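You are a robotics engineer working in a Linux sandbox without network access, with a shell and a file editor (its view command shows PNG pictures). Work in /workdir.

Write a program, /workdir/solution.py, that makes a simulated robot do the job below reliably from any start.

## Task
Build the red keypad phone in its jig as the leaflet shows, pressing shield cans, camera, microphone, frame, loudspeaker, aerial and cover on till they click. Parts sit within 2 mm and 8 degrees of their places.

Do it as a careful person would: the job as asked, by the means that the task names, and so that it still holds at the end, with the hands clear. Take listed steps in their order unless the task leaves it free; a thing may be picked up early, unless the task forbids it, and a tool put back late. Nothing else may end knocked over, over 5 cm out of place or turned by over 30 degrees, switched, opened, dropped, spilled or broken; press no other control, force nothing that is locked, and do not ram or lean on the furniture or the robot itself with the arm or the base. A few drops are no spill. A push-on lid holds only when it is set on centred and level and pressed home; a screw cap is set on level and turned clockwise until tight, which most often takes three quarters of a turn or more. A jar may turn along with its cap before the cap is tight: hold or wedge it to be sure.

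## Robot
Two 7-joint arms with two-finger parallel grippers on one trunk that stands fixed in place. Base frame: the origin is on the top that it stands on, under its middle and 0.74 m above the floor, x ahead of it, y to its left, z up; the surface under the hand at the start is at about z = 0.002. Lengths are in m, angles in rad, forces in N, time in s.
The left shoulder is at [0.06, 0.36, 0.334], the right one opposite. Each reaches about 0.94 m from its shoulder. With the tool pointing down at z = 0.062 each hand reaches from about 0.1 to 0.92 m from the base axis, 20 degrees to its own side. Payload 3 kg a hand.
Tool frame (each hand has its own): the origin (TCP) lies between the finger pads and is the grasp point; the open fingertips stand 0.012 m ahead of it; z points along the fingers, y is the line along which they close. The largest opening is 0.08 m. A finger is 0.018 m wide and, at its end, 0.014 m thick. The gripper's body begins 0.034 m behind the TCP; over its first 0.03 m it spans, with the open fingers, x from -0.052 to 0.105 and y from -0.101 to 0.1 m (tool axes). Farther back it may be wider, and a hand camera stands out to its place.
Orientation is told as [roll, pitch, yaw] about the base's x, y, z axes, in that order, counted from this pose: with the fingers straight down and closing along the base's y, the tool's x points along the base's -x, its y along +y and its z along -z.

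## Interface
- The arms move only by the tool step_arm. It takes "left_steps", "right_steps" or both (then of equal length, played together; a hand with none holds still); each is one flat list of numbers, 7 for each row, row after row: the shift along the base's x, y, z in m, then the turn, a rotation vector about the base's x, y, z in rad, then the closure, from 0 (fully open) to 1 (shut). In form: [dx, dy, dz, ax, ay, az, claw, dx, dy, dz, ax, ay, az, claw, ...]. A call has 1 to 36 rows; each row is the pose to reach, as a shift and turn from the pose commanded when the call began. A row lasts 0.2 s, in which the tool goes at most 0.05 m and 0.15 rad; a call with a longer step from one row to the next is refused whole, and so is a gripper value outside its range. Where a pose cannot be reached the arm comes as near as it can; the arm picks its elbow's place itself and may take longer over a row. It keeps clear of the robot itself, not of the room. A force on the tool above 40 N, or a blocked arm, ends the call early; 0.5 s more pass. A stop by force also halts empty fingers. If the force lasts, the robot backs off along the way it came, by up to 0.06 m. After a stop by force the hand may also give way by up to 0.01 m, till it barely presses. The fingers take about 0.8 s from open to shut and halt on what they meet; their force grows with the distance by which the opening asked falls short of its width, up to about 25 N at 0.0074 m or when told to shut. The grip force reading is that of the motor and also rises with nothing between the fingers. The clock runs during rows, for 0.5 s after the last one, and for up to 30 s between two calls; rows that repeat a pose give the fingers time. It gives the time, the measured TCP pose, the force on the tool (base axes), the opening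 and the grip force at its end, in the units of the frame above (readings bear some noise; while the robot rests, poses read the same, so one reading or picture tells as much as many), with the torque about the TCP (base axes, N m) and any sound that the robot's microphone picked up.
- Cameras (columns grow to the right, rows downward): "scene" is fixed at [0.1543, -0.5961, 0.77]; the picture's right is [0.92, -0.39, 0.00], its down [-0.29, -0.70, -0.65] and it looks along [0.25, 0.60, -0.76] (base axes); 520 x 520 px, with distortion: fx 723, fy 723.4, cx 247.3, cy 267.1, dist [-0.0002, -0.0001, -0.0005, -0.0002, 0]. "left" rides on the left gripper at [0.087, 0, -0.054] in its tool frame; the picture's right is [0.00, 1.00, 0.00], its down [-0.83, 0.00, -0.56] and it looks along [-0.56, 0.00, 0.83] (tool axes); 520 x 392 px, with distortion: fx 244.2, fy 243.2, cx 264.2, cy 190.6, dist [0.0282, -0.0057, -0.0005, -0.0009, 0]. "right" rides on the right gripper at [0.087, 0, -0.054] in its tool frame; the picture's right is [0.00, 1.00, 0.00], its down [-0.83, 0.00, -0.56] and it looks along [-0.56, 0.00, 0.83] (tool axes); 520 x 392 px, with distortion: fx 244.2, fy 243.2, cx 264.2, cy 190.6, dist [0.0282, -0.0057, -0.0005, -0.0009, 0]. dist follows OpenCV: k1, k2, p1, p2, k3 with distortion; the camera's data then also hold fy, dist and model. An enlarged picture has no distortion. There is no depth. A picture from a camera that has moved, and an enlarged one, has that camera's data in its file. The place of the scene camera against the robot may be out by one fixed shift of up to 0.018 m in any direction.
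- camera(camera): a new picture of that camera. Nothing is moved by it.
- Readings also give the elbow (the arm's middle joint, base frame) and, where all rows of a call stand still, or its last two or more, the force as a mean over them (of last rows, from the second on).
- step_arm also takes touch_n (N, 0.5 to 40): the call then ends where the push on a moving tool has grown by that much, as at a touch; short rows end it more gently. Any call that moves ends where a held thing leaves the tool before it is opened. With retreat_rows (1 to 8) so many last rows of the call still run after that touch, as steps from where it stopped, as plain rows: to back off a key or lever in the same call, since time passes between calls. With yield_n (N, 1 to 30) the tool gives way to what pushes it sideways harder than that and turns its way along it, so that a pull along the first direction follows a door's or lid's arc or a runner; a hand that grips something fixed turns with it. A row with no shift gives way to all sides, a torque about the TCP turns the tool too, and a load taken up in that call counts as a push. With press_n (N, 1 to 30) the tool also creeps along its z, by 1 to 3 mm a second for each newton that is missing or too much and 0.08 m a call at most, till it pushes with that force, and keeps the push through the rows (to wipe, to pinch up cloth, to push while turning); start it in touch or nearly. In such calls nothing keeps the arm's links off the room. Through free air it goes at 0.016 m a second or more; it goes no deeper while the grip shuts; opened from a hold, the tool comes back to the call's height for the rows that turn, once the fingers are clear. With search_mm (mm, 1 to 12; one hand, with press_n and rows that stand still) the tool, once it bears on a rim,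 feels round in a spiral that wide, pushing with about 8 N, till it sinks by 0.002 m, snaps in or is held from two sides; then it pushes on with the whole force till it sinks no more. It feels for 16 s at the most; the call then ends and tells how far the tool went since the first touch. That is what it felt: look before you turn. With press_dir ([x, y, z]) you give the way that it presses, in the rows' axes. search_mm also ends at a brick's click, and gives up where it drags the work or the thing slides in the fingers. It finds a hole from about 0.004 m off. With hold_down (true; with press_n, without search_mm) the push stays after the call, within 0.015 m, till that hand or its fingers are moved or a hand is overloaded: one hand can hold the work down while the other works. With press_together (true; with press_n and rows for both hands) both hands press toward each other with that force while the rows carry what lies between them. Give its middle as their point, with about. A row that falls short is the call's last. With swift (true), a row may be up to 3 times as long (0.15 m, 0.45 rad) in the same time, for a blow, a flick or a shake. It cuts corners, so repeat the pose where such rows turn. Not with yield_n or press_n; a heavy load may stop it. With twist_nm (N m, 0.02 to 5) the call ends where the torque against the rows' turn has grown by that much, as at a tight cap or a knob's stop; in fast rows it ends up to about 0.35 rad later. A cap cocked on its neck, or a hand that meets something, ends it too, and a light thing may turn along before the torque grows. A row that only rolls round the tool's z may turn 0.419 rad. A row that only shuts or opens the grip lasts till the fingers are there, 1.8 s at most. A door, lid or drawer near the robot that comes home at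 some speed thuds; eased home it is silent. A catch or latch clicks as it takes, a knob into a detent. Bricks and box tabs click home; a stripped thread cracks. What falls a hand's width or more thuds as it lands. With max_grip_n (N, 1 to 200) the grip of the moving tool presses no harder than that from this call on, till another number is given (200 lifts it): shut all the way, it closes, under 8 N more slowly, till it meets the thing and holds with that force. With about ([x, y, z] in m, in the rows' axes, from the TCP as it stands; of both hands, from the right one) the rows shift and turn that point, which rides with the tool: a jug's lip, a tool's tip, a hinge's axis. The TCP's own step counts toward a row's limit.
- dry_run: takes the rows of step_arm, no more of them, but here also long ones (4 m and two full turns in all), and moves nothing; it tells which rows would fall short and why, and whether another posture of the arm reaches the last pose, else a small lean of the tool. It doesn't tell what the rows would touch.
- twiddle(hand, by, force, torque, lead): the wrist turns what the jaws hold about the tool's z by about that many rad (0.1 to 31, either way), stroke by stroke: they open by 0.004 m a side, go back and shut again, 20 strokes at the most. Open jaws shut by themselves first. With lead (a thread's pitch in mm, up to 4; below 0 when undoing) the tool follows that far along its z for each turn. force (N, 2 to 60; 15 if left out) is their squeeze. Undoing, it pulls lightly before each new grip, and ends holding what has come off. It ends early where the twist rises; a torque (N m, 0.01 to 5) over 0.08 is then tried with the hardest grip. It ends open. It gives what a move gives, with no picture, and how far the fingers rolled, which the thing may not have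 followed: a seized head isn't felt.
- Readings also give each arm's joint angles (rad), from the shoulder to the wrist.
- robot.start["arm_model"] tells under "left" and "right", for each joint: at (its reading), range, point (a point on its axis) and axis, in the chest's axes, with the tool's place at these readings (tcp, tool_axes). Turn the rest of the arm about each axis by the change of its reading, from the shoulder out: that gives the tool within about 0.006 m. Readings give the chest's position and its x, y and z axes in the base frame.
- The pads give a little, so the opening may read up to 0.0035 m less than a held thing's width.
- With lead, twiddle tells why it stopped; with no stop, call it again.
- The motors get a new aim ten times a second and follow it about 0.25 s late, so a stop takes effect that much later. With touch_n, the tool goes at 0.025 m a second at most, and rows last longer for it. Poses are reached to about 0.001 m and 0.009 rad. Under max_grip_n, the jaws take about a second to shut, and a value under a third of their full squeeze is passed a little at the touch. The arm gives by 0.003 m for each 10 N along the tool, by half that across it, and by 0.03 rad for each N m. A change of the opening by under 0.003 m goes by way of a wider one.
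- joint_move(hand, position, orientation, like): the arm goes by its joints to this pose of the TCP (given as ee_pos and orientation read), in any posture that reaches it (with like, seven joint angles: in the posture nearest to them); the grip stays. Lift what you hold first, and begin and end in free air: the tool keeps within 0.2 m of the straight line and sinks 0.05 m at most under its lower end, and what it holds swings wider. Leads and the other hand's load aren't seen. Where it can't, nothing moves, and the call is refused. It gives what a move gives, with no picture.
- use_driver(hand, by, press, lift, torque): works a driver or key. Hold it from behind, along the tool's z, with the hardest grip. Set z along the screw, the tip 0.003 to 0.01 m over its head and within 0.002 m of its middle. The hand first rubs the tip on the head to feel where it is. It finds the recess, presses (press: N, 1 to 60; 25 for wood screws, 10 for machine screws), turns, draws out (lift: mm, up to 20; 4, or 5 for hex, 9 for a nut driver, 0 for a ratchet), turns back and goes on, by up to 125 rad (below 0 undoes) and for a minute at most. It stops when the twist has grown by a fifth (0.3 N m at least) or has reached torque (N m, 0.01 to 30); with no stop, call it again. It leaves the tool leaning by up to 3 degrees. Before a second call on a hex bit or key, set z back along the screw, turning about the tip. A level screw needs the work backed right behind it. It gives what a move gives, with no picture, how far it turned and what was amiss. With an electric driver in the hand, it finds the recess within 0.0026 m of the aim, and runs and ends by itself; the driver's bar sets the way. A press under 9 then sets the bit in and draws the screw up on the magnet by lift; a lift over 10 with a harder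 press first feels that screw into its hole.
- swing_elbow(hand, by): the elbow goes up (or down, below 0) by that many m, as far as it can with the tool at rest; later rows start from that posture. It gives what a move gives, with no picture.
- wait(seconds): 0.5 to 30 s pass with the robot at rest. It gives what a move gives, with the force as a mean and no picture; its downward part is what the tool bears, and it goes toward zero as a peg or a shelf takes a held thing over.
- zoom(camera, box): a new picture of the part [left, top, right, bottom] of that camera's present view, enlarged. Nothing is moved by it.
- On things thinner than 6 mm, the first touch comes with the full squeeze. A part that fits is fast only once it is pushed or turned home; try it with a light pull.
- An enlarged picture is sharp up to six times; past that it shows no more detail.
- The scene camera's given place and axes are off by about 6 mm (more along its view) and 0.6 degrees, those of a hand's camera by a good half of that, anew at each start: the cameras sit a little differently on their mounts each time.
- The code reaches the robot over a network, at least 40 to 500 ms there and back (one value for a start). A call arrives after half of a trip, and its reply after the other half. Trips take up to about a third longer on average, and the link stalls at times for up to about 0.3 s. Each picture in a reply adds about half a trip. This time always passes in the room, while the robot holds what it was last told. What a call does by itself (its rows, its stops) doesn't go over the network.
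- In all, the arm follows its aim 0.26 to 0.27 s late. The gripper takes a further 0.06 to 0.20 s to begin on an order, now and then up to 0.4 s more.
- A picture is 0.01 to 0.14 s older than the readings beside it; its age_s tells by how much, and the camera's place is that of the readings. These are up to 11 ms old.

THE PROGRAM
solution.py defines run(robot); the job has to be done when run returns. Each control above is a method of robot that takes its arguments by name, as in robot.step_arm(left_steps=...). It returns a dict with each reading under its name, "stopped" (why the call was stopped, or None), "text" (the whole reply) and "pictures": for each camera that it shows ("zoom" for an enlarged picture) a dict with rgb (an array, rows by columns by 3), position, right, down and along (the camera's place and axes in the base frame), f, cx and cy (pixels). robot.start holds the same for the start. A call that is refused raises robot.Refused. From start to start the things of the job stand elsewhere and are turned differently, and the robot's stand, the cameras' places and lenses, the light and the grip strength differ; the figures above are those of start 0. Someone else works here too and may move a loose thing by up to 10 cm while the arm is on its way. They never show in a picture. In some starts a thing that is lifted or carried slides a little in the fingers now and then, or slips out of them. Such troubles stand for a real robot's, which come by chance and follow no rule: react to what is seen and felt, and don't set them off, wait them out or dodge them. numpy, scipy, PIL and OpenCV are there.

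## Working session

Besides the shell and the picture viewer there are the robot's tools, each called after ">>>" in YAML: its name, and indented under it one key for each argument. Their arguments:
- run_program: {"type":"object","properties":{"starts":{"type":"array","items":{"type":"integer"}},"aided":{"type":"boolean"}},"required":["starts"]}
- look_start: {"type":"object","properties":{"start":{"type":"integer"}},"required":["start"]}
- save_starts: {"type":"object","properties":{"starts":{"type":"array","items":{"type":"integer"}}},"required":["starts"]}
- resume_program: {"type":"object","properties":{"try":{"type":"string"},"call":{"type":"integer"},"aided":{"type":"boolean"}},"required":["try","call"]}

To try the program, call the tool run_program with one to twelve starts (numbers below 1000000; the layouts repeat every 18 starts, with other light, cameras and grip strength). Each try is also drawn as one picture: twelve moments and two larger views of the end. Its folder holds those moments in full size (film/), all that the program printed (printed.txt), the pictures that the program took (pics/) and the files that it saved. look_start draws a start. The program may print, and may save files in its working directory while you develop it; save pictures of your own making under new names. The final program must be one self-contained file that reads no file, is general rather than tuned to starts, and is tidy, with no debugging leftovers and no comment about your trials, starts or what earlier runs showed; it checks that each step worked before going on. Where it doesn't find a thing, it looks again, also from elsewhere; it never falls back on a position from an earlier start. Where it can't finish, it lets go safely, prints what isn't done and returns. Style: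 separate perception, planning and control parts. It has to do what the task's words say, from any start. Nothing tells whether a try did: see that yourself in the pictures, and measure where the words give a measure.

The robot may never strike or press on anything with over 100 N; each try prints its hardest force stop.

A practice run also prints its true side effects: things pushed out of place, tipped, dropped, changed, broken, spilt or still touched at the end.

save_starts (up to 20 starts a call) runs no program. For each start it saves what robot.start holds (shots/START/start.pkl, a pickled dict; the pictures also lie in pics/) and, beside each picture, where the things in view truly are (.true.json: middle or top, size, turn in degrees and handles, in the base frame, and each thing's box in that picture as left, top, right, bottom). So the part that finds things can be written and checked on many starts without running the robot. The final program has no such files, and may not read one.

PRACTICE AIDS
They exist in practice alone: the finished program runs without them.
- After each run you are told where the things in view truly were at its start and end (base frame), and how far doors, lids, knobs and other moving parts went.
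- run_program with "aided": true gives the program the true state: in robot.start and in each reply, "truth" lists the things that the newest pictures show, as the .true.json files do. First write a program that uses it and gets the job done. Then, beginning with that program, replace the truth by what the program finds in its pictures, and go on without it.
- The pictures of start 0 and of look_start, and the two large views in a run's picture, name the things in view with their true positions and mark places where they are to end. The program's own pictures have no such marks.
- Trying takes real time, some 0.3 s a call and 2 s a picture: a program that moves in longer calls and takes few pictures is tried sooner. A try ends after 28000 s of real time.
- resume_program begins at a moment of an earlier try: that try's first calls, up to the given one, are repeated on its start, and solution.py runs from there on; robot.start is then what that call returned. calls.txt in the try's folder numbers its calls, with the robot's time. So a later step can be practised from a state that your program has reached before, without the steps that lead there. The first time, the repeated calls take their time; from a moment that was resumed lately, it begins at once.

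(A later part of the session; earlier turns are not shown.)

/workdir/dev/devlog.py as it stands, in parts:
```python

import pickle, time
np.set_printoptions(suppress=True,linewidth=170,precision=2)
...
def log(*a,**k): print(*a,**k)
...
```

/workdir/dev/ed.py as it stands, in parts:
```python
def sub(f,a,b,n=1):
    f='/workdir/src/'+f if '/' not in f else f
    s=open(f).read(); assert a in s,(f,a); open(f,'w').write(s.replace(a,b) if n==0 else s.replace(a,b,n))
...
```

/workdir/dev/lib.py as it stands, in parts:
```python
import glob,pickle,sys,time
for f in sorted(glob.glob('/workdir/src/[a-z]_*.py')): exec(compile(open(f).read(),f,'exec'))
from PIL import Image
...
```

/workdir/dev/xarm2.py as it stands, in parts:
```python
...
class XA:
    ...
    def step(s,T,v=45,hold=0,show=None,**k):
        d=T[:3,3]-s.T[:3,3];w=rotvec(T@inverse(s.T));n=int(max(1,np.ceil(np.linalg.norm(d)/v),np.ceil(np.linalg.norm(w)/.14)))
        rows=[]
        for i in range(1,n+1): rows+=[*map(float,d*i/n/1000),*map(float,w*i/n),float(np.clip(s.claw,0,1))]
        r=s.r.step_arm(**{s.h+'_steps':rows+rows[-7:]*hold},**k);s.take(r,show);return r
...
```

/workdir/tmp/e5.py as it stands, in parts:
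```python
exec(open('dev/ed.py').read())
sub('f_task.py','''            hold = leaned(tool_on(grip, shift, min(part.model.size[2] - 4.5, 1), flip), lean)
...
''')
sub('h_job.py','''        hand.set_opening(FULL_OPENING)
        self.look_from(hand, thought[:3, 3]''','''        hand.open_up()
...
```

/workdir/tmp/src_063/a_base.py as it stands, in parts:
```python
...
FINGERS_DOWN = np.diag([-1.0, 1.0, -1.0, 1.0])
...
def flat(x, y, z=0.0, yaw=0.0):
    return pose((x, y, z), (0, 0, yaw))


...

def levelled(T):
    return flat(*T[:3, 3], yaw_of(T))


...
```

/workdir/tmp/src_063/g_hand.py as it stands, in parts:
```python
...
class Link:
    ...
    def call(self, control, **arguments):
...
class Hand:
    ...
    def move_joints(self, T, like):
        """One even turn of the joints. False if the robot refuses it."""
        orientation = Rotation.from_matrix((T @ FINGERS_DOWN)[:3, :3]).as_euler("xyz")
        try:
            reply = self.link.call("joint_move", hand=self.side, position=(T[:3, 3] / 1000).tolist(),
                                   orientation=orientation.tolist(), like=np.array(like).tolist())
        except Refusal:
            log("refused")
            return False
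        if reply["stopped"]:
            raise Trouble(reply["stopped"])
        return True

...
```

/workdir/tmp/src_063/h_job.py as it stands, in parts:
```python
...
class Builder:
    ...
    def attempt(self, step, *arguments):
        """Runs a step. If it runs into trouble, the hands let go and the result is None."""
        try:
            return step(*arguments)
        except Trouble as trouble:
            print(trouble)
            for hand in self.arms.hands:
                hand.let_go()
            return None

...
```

```bash
cd /workdir; cp -r src tmp/src_064; cat > tmp/e1.py <<'EOF'
exec(open('dev/ed.py').read())
sub('a_base','''def levelled(T):
    return flat(''','''def roll_pitch_yaw(T):
    yaw = np.arctan2(T[1, 0], T[0, 0])
    rest = flat(0, 0, 0, -yaw) @ T
    return np.array([np.arctan2(-rest[1, 2], rest[1, 1]), np.arctan2(-rest[2, 0], rest[0, 0]), yaw])


def levelled(T):
    return flat(''')
sub('g_hand','''        orientation = Rotation.from_matrix((T @ FINGERS_DOWN)[:3, :3]).as_euler("xyz")
        try:
            reply = self.link.call("joint_move", hand=self.side, position=(T[:3, 3] / 1000).tolist(),
                                   orientation=orientation.tolist(), like=np.array(like).tolist())''','''        try:
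            reply = self.link.call("joint_move", hand=self.side, position=(T[:3, 3] / 1000).tolist(),
                                   orientation=roll_pitch_yaw(T @ FINGERS_DOWN).tolist(), like=np.array(like).tolist())''')
EOF
cat dev/ed.py; cat src/f_plan.py
```

```text
def sub(f,a,b,n=1):
    f='/workdir/src/'+f if '/' not in f else f
    s=open(f).read(); assert a in s,(f,a); open(f,'w').write(s.replace(a,b) if n==0 else s.replace(a,b,n))
def cut(f,a,b,new):
    f='/workdir/src/'+f if '/' not in f else f
    s=open(f).read(); i=s.index(a); j=len(s) if b is None else s.index(b,i); open(f,'w').write(s[:i]+new+s[j:])
# ======================================================================================
# Planning: keeping clear. Arms are balls; all clearances are counted beyond a margin.
# ======================================================================================

TIP = 12.3  # from the TCP to the fingertips
TRAVEL_HEIGHT = 55.0  # of the TCP: the fingertips then clear all that lies flat on the bench
ROOM_MARGIN, SELF_MARGIN = 3.0, 18.0
UPRIGHT_FOREARM = 240.0  # about this far from the shoulder
CLUTTER = 17.0  # the height of things that lie about
HAND_BALLS = np.array([(0, y, -68, 34) for y in (-68, -34, 0, 34, 68)]
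                      + [(x, y, -46, 12) for x in (-16, 16) for y in (-89, 89)]
                      + [(92, 0, -65, 21), (95, 11, -52, 9), (95, -11, -52, 9), (55, 0, -88, 20)]
                      + [(-38, 0, -61, 22), (0, -64, -128, 28)]
                      + [(0, 0, -125, 50), (0, 0, -165, 50), (0, 0, -235, 50)])
FINGER_BALLS = np.array([(0, y, z, r) for y in (-44, 0, 44) for z, r in ((-24, 16), (0, 11))])
FINGER_CORNERS = np.array([(x, y, TIP) for x in (-9, 9) for y in (-54, 54)])
NOBODY = np.array([[[0, 0, 1e4, 0]]])


class Room:
    """The walls, and a height map of what stands tall on the bench."""

    CELL = 5.0
    CORNER = np.array([50.0, -800.0, 0.0])
    SHAPE = (150, 360, 76)

    def __init__(self):
        self.ground = np.moveaxis(np.indices(self.SHAPE[:2]), 0, -1) * self.CELL + self.CORNER[:2]
        self.far_wall = self.left_wall = self.heights = self.distances = None
        self.clutter = np.full(self.SHAPE[:2], CLUTTER)

    def furnish(self, far_wall, left_wall, heights):
        self.far_wall, self.left_wall, self.heights = far_wall, left_wall, heights
        free = np.arange(self.SHAPE[2]) * self.CELL >= heights[..., None]
        self.distances = (distance_transform_edt(free).astype(np.float32) - 0.5) * self.CELL

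    def strew(self, things, ground):
        """Notes how low a small ball may come over what lies flat on the bench."""
        self.clutter = np.where(ground.green_mat[ground.cell_of(self.ground)], CLUTTER, ground.height_at(self.ground))
        for model, T in things:
            self.clutter = np.maximum(self.clutter, top_of(model, T) - beyond(model, T, self.ground).clip(0) ** 2 / 40)

    def over_clutter(self, points):
        cells = np.moveaxis((points - self.CORNER)[..., :2] / self.CELL, -1, 0)
        return points[..., 2] - map_coordinates(self.clutter, cells, order=0, mode="nearest")

    def distance(self, points):
        cells = np.moveaxis((points - self.CORNER) / self.CELL, -1, 0)
        things = map_coordinates(self.distances, cells, order=1, mode="nearest")
        return np.minimum(things, np.minimum(self.far_wall - points[..., 0], self.left_wall - points[..., 1]))


def gaps(a, b):
    """Least distance between two sets of balls (n, k, 4), for each of the n postures."""
    apart = np.linalg.norm(a[:, :, None, :3] - b[:, None, :, :3], axis=-1)
    return (apart - a[:, :, None, 3] - b[:, None, :, 3]).min((1, 2))


def track(first, last, bow, long_way):
    """Tool poses from the first to the last. The line's middle is shifted by the bow; the turn may go the long way round."""
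    start, end = (levelled_tool(T) for T in (first, last))
    turn, line = wrap(yaw_of(end @ FINGERS_DOWN) - yaw_of(start @ FINGERS_DOWN)), (end - start)[:3, 3]
    turn -= 2 * np.pi * np.sign(turn) * long_way
    slopes = inverse(start) @ first, inverse(end) @ last
    steps = (np.linalg.norm(line) + 2 * np.linalg.norm(bow)) / 40 + abs(turn) / 0.3 + tilt_of(inverse(slopes[0]) @ slopes[1]) / 0.15
    for share in np.linspace(0, 1, int(steps) + 2):
        yield moved(start, np.r_[share * line + np.sin(np.pi * share) * bow, share * turn * UP]) @ between(*slopes, share)


class Planner:
    """Chooses postures for one arm, and ways between them."""

    def __init__(self, kinematics, room, mast, scene_camera):
        self.kinematics, self.room = kinematics, room
        x, y, top = kinematics.shoulder
        self.stand = np.array([(x, y, top - depth, 80 if depth >= 200 else 58) for depth in range(0, 330, 40)]
                              + [(*mast[:2], z, 30) for z in range(20, 700, 35)] + [(mast[0] + 50, mast[1], 50, 35)]
                              + [(*scene_camera, 50)])[None]
        self.other = NOBODY
        self.load, self.floor = np.zeros((0, 4)), TRAVEL_HEIGHT
        self.refused = np.full((1, 7), 9.0)  # postures that the robot would not take
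        self.missed = []  # tool poses to which the arm did not get
        self.visited = []  # postures that it has come through, the latest first
        self.random = np.random.default_rng(0)

    def carry(self, points=(), floor=TRAVEL_HEIGHT):
        """Takes account of a load, given by points in the tool's frame, and of the height that it needs of the TCP."""
        self.load, self.floor = np.array([(*point, 5) for point in points]).reshape(-1, 4), floor

    def shun(self, q):
        self.refused = np.vstack([self.refused, q])

    def is_open(self, points):
        """Whether nothing tall stands at the points."""
        balls = np.c_[points, np.zeros(len(points))][None]
        return self.room.distance(points).min() > 0 and gaps(balls, self.stand).min() > 0

    def balls(self, q):
        """Balls (n, k, 4) of the upper arm, of the forearm with the hand, and of the fingers; and the tool poses."""
        points, axes, tools = self.kinematics.forward(q)
        shoulder, upper, elbow, wrist = (points[:, i] for i in (1, 2, 3, 4))

        def ball(centre, radius):
            return np.c_[centre, np.full(len(centre), radius)]

        def carried(local):
            centres = np.einsum("nij,kj->nki", tools[:, :3, :3], local[:, :3]) + tools[:, None, :3, 3]
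            return np.dstack([centres, np.tile(local[:, 3], (len(tools), 1))])

        inner = [ball(joint + side * axes[:, i], 62) for joint, i in ((shoulder, 1), (elbow, 3)) for side in (-60, 60)]
        inner += [ball(shoulder + share * (upper - shoulder), 62) for share in (0.4, 0.7)]
        outer = [ball(wrist + share * (elbow - wrist), 60) for share in (0, 0.55, 0.75)]
        outer += [ball(wrist + share * (elbow - wrist) - 72 * axes[:, 5], 52) for share in (0, 0.25)]
        outer = np.concatenate([np.stack(outer, 1), carried(HAND_BALLS)], axis=1)
        return np.stack(inner, 1), outer, carried(np.vstack([FINGER_BALLS, self.load])), tools

    def body(self, q):
        """The balls that the other arm keeps clear of; it gives the shoulder's housings a wide berth."""
        points, axes, _ = self.kinematics.forward(q)
        housings = [[(*points[0, 1] + side * axes[0, 1] + 30 * UP, 88) for side in (-80, 80)]]
        return np.concatenate([*self.balls(q)[:3], self.stand[:, :9], housings], axis=1) + [0, 0, 0, 10]

    def clearance(self, q):
        """Clearances (n, 2) from the room and from the robot itself, and the tool poses. A tilted hand needs more room."""
        inner, outer, fingers, tools = self.balls(q)
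        whole = np.concatenate([inner, outer, fingers], axis=1)
        room = (self.room.distance(whole[..., :3]) - np.where(whole[..., 3] > 40, 1.15, 1) * whole[..., 3]).min(1)
        room -= 40 * np.maximum(np.arccos(np.clip(-tools[:, 2, 2], -1, 1)) - 0.6, 0)
        room = np.minimum(room, (self.room.over_clutter(outer[..., :3]) - outer[..., 3]).min(1))
        hand = np.concatenate([outer[:, 5:], fingers], axis=1)
        own = [gaps(whole[:, 6:], self.stand), gaps(hand, inner[:, [0, 1, 4, 5]]) + 15,
               gaps(inner[:, 2:], self.stand[:, 9:]), gaps(whole, self.other),
               SELF_MARGIN + 100 * (np.abs(np.atleast_2d(q)[:, None] - self.refused).max(-1).min(1) - 0.2)]
        return np.c_[room - ROOM_MARGIN, np.min(own, axis=0) - SELF_MARGIN], tools

    def postures(self, T):
        """The clear postures that reach T, and how awkward each is."""
        q = self.kinematics.postures(T)
        joint_room = self.kinematics.joint_room(q)
        q, joint_room = q[joint_room > 0.03], joint_room[joint_room > 0.03]
        if not len(q):
            return q, np.zeros(0)
        clear = self.clearance(q)[0]
        snug = (clear - [0, 12]).min(1)
        elbow = self.kinematics.forward(q)[0][:, 3] - self.kinematics.shoulder
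        outward = unit((T[:3, 3] - self.kinematics.shoulder) * [1, 1, 0])
        cost = (np.abs(np.cross(outward, elbow)[:, 2]) / 100 + np.maximum(60 - elbow[:, 2], 0) / 50
                + 4 * np.maximum(1 - joint_room / 0.25, 0) ** 2 + 4 * np.maximum(1 - snug / 35, 0) ** 2 + np.maximum(-snug, 0) / 3
                + 0.5 * np.abs(q[:, 4]) + np.maximum(np.abs(q[:, 2]) - 0.8, 0))
        cost += sum(12 for missed in self.missed if np.all(np.abs(missed - T) < [0.15, 0.15, 0.15, 10]))
        return q[clear.min(1) > 0], cost[clear.min(1) > 0]

    def rate(self, poses, then=()):
        """Postures for the first pose from which the others follow by short moves, and the cost of each.

        The cost includes that of the poses to which a load then goes, best without the wrist turning over.
        """
        q, cost = self.postures(poses[-1])
        for T in poses[-2::-1]:
            if not len(q):
                break
            before, own = self.postures(T)
            step = np.abs(before[:, None] - q).max(-1)
            onward = np.where(step < 0.45, cost + 3 * step, np.inf).min(1)
            q, cost = before[onward < np.inf], ((own + onward) / 2)[onward < np.inf]
        if len(q) and len(then):
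            later, own = self.rate(then)
            cost = cost + (own + 2.5 * np.maximum(np.abs(q[:, None, 4] - later[:, 4]) - 1.2, 0)).min(1, initial=np.inf)
        return q, cost

    def effort(self, poses, then=()):
        return self.rate(poses, then)[1].min(initial=np.inf)

    def is_free(self, start, goal, berth):
        """Whether turning the joints evenly keeps clear, stays high, and keeps near the straight line.

        Away from its ends, the way gives the room a berth.
        """
        turn = np.abs(goal - start).max()
        shares = np.linspace(0, 1, int(turn / 0.025) + 3)[:, None]
        clear, tools = self.clearance(start + shares * (goal - start))
        path = tools[:, :3, 3]
        lowest = path[:, 2] + (tools[:, 2, :3] @ (self.load[:, :3] if len(self.load) else FINGER_CORNERS).T).min(1)
        off_line = np.linalg.norm(path - path[0] - shares * (path[-1] - path[0]), axis=1)
        wanted = np.minimum(clear[0] + 2 * berth * turn * shares, clear[-1] + 2 * berth * turn * (1 - shares))
        return (np.all(clear > np.minimum(wanted, berth) - 1) and off_line.max() < 150
                and path[:, 2].min() > min(path[[0, -1], 2]) - 40 and lowest.min() > min(*lowest[[0, -1]], TRAVEL_HEIGHT - TIP) - 2.5
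                and (-tools[:, 2, 2]).min() > min(-tools[0, 2, 2], -tools[-1, 2, 2], 0.8) - 0.1)

    def is_even(self, start, goal):
        """Whether turning the joints evenly keeps the tool's height and slope."""
        shares = np.linspace(0, 1, 7)[:, None]
        levels = self.kinematics.forward(start + shares * (goal - start))[2][:, 2]
        return np.all(np.abs(levels - levels[0] - shares * (levels[-1] - levels[0])) < [0.03, 0.03, 0.03, 7])

    def waypoints(self, start, goal, spread, count):
        """Clear postures scattered round the way between two others, with the fingers down."""
        found = []
        for share in self.random.uniform(-0.2, 1.2, count).clip(0, 1):
            middle = start + share * (goal - start)
            first, there, last = self.kinematics.forward([start, middle, goal])[2]
            spot = first[:3, 3] + share * (last[:3, 3] - first[:3, 3]) + self.random.normal(0, spread, 3) * [1, 1, 0]
            height = max(spot[2], self.floor + 4) + abs(self.random.normal(0, 1.5 * spread))
            yaw = yaw_of(there @ FINGERS_DOWN) + self.random.normal(0, spread / 100)
            q, cost = self.postures(tool_down(*spot[:2], height, yaw))
            if len(q):
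                found += [q[np.argmin(np.linalg.norm(q - near, axis=1) + 0.15 * cost)] for near in (start, middle, goal)]
        return np.unique(np.reshape(found, (-1, 7)), axis=0)

    def route(self, start, goal, berth, spread, count):
        """The shortest free chain of postures to the goal, over scattered waypoints; None where there is none."""
        nodes = np.vstack([start, goal, *self.visited[:count // 2], self.waypoints(start, goal, spread, count)])
        lengths = np.linalg.norm((nodes[:, None] - nodes) * [1, 1, 1, 1, 1, 1, 0.5], axis=-1)
        lengths = 0.4 + lengths + 0.1 * lengths**2
        free = set()
        for _ in range(4 * count + 1):
            total, onward = dijkstra(lengths, indices=1, return_predecessors=True)
            if np.isinf(total[0]):
                return None
            chain = [0]
            while chain[-1] != 1:
                chain.append(onward[chain[-1]])
            for a, b in zip(chain, chain[1:]):
                if (a, b) not in free and not self.is_free(nodes[a], nodes[b], berth):
                    lengths[a, b] = lengths[b, a] = np.inf
                    break
                free.add((a, b))
            else:
                return list(nodes[chain[1:]])
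        return None

    def even_route(self, start, goals, cost, roundabout):
        """A way to the best of the goals on which a load stays low and level; None where there is none.

        A roundabout one may pass where the forearm stands upright, as only there can the wrist turn over.
        """
        first, last = self.kinematics.forward([start, goals[0]])[2]
        middle = ((first + last)[:3, 3] / 2 - self.kinematics.shoulder) * [1, 1, 0]
        bows = [share * unit(middle) - middle for share in (UPRIGHT_FOREARM - 30, UPRIGHT_FOREARM + 20)] + [60 * unit(middle)]
        detours = itertools.product([np.zeros(3), *bows], (False, True)) if roundabout else [(np.zeros(3), False)]
        found = [self.postures(T) for detour in detours for T in track(first, last, *detour)]
        nodes = np.vstack([start, goals, *(q for q, _ in found)])
        awkward = np.concatenate([[0], cost, *(own for _, own in found)])
        tree = cKDTree(nodes)
        steps = tree.sparse_distance_matrix(tree, 0.38, output_type="coo_matrix")
        steps.data = (steps.data + 0.01) * (1 + np.minimum(awkward[steps.col], 12) / 4)
        total, before = dijkstra(steps, indices=0, return_predecessors=True)
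        total = total[1:len(goals) + 1] + 1.5 * cost
        if np.isinf(total.min()):
            return None
        chain = [1 + total.argmin()]
        while chain[-1]:
            chain.append(before[chain[-1]])
        way = [nodes[chain.pop()]]
        while chain:
            onward = (i for i, q in enumerate(nodes[chain]) if self.is_even(way[-1], q)
                      and self.is_free(way[-1], q, 12 * (i < len(chain) - 2)))
            i = next(onward, None)
            if i is None:
                return None
            way.append(nodes[chain[i]])
            del chain[i:]
        return way[1:]

    def way_to(self, start, poses, then=()):
        """Postures that lead to the first of the poses; None where there are none."""
        goals, cost = self.rate(poses, then)
        if len(self.load) and len(goals):
            for roundabout in (False, True):
                way = self.even_route(start, goals, cost, roundabout)
                log("    low", way and len(way), "floor %.0f" % self.floor)
                if way:
                    return way
        cost = cost + 0.6 * np.linalg.norm(goals - start, axis=1)
        for _ in range(4):
            if not np.isfinite(cost).any():
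                break
            goal = goals[cost.argmin()]
            for search in ((20, 0, 0), (20, 25, 8), (20, 70, 25), (10, 25, 10), (0, 100, 70)):
                way = self.route(start, goal, *search)
                if way:
                    return way
            cost[np.abs(goals - goal).max(1) < 0.3] = np.inf
        return None
```

```bash
cd /workdir; sed -i "s/sub('a_base'/sub('a_base.py'/; s/sub('g_hand'/sub('g_hand.py'/" tmp/e1.py; cat >> tmp/e1.py <<'EOF'
sub('h_job.py','''        """Runs a step. If it runs into trouble, the hands let go and the result is None."""
        try:
            return step(*arguments)
        except Trouble as trouble:''','''        """Runs a step. If it runs into trouble, or a fit has no solution, the hands let go and the result is None."""
        try:
            return step(*arguments)
        except (Trouble, ValueError) as trouble:
            log("TRACE", traceback.format_exc()) if isinstance(trouble, ValueError) else 0''')
sub('/workdir/dev/devlog.py','import pickle, time','import pickle, time, traceback')
EOF
python tmp/e1.py
cat > dev/final.py <<'EOF'
"""src -> solution.py without any of the development lines."""
import glob, re, ast, subprocess
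text = ''.join(open(f).read() for f in sorted(glob.glob('/workdir/src/[a-z]_*.py')))
lines = [l for l in text.split('\n') if not re.match(r'\s*(log|keep)\(', l)]
text = '\n'.join(lines).rstrip() + '\n'
text = re.sub(r'\n{4,}', '\n\n\n', text)
ast.parse(text)
open('/workdir/solution.py', 'w').write(text)
print(len(text.split('\n')), 'lines; longest', max(map(len, text.split('\n'))))
EOF
python dev/final.py; python -m pyflakes solution.py; python - <<'EOF'
import re,ast,collections
s=open('/workdir/solution.py').read()
t=ast.parse(s)
names=collections.Counter(re.findall(r'[A-Za-z_][A-Za-z_0-9]*',s))
for n in ast.walk(t):
    if isinstance(n,(ast.FunctionDef,ast.ClassDef)) and names[n.name]<2: print('unused def',n.name)
    if isinstance(n,ast.Name) and isinstance(n.ctx,ast.Store) and names[n.id]<2: print('unused name',n.id)
    if isinstance(n,ast.Attribute) and isinstance(n.ctx,ast.Store) and names[n.attr]<2: print('unused attr',n.attr)
    if isinstance(n,ast.FunctionDef):
        used={m.id for m in ast.walk(n) if isinstance(m,ast.Name) and isinstance(m.ctx,ast.Load)}
        for m in ast.walk(n):
            if isinstance(m,ast.Name) and isinstance(m.ctx,ast.Store) and m.id not in used and m.id!='_': print('unused local',n.name,m.id)
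        for a in n.args.args:
            if a.arg not in used and a.arg not in('self','_'): print('unused arg',n.name,a.arg)
    if isinstance(n,(ast.Import,ast.ImportFrom)):
        for a in n.names:
            if names[a.asname or a.name]<2: print('unused import',a.name)
import numpy as np
from scipy.spatial.transform import Rotation
exec(s)
for R in list(Rotation.random(500).as_matrix())+[Rotation.from_euler('xyz',[a,p,y]).as_matrix() for a in (0,.3) for p in (np.pi/2,-np.pi/2) for y in (0,1,-2)]:
    T=np.eye(4);T[:3,:3]=R
    assert np.abs(Rotation.from_euler('xyz',roll_pitch_yaw(T)).as_matrix()-R).max()<1e-9
print('ok')
EOF
dev/build.sh
```

```text
2908 lines; longest 135
unused local __init__ flange
unused name TABLE_TOP
unused name flange
ok
python3.13: No module named pyflakes
```

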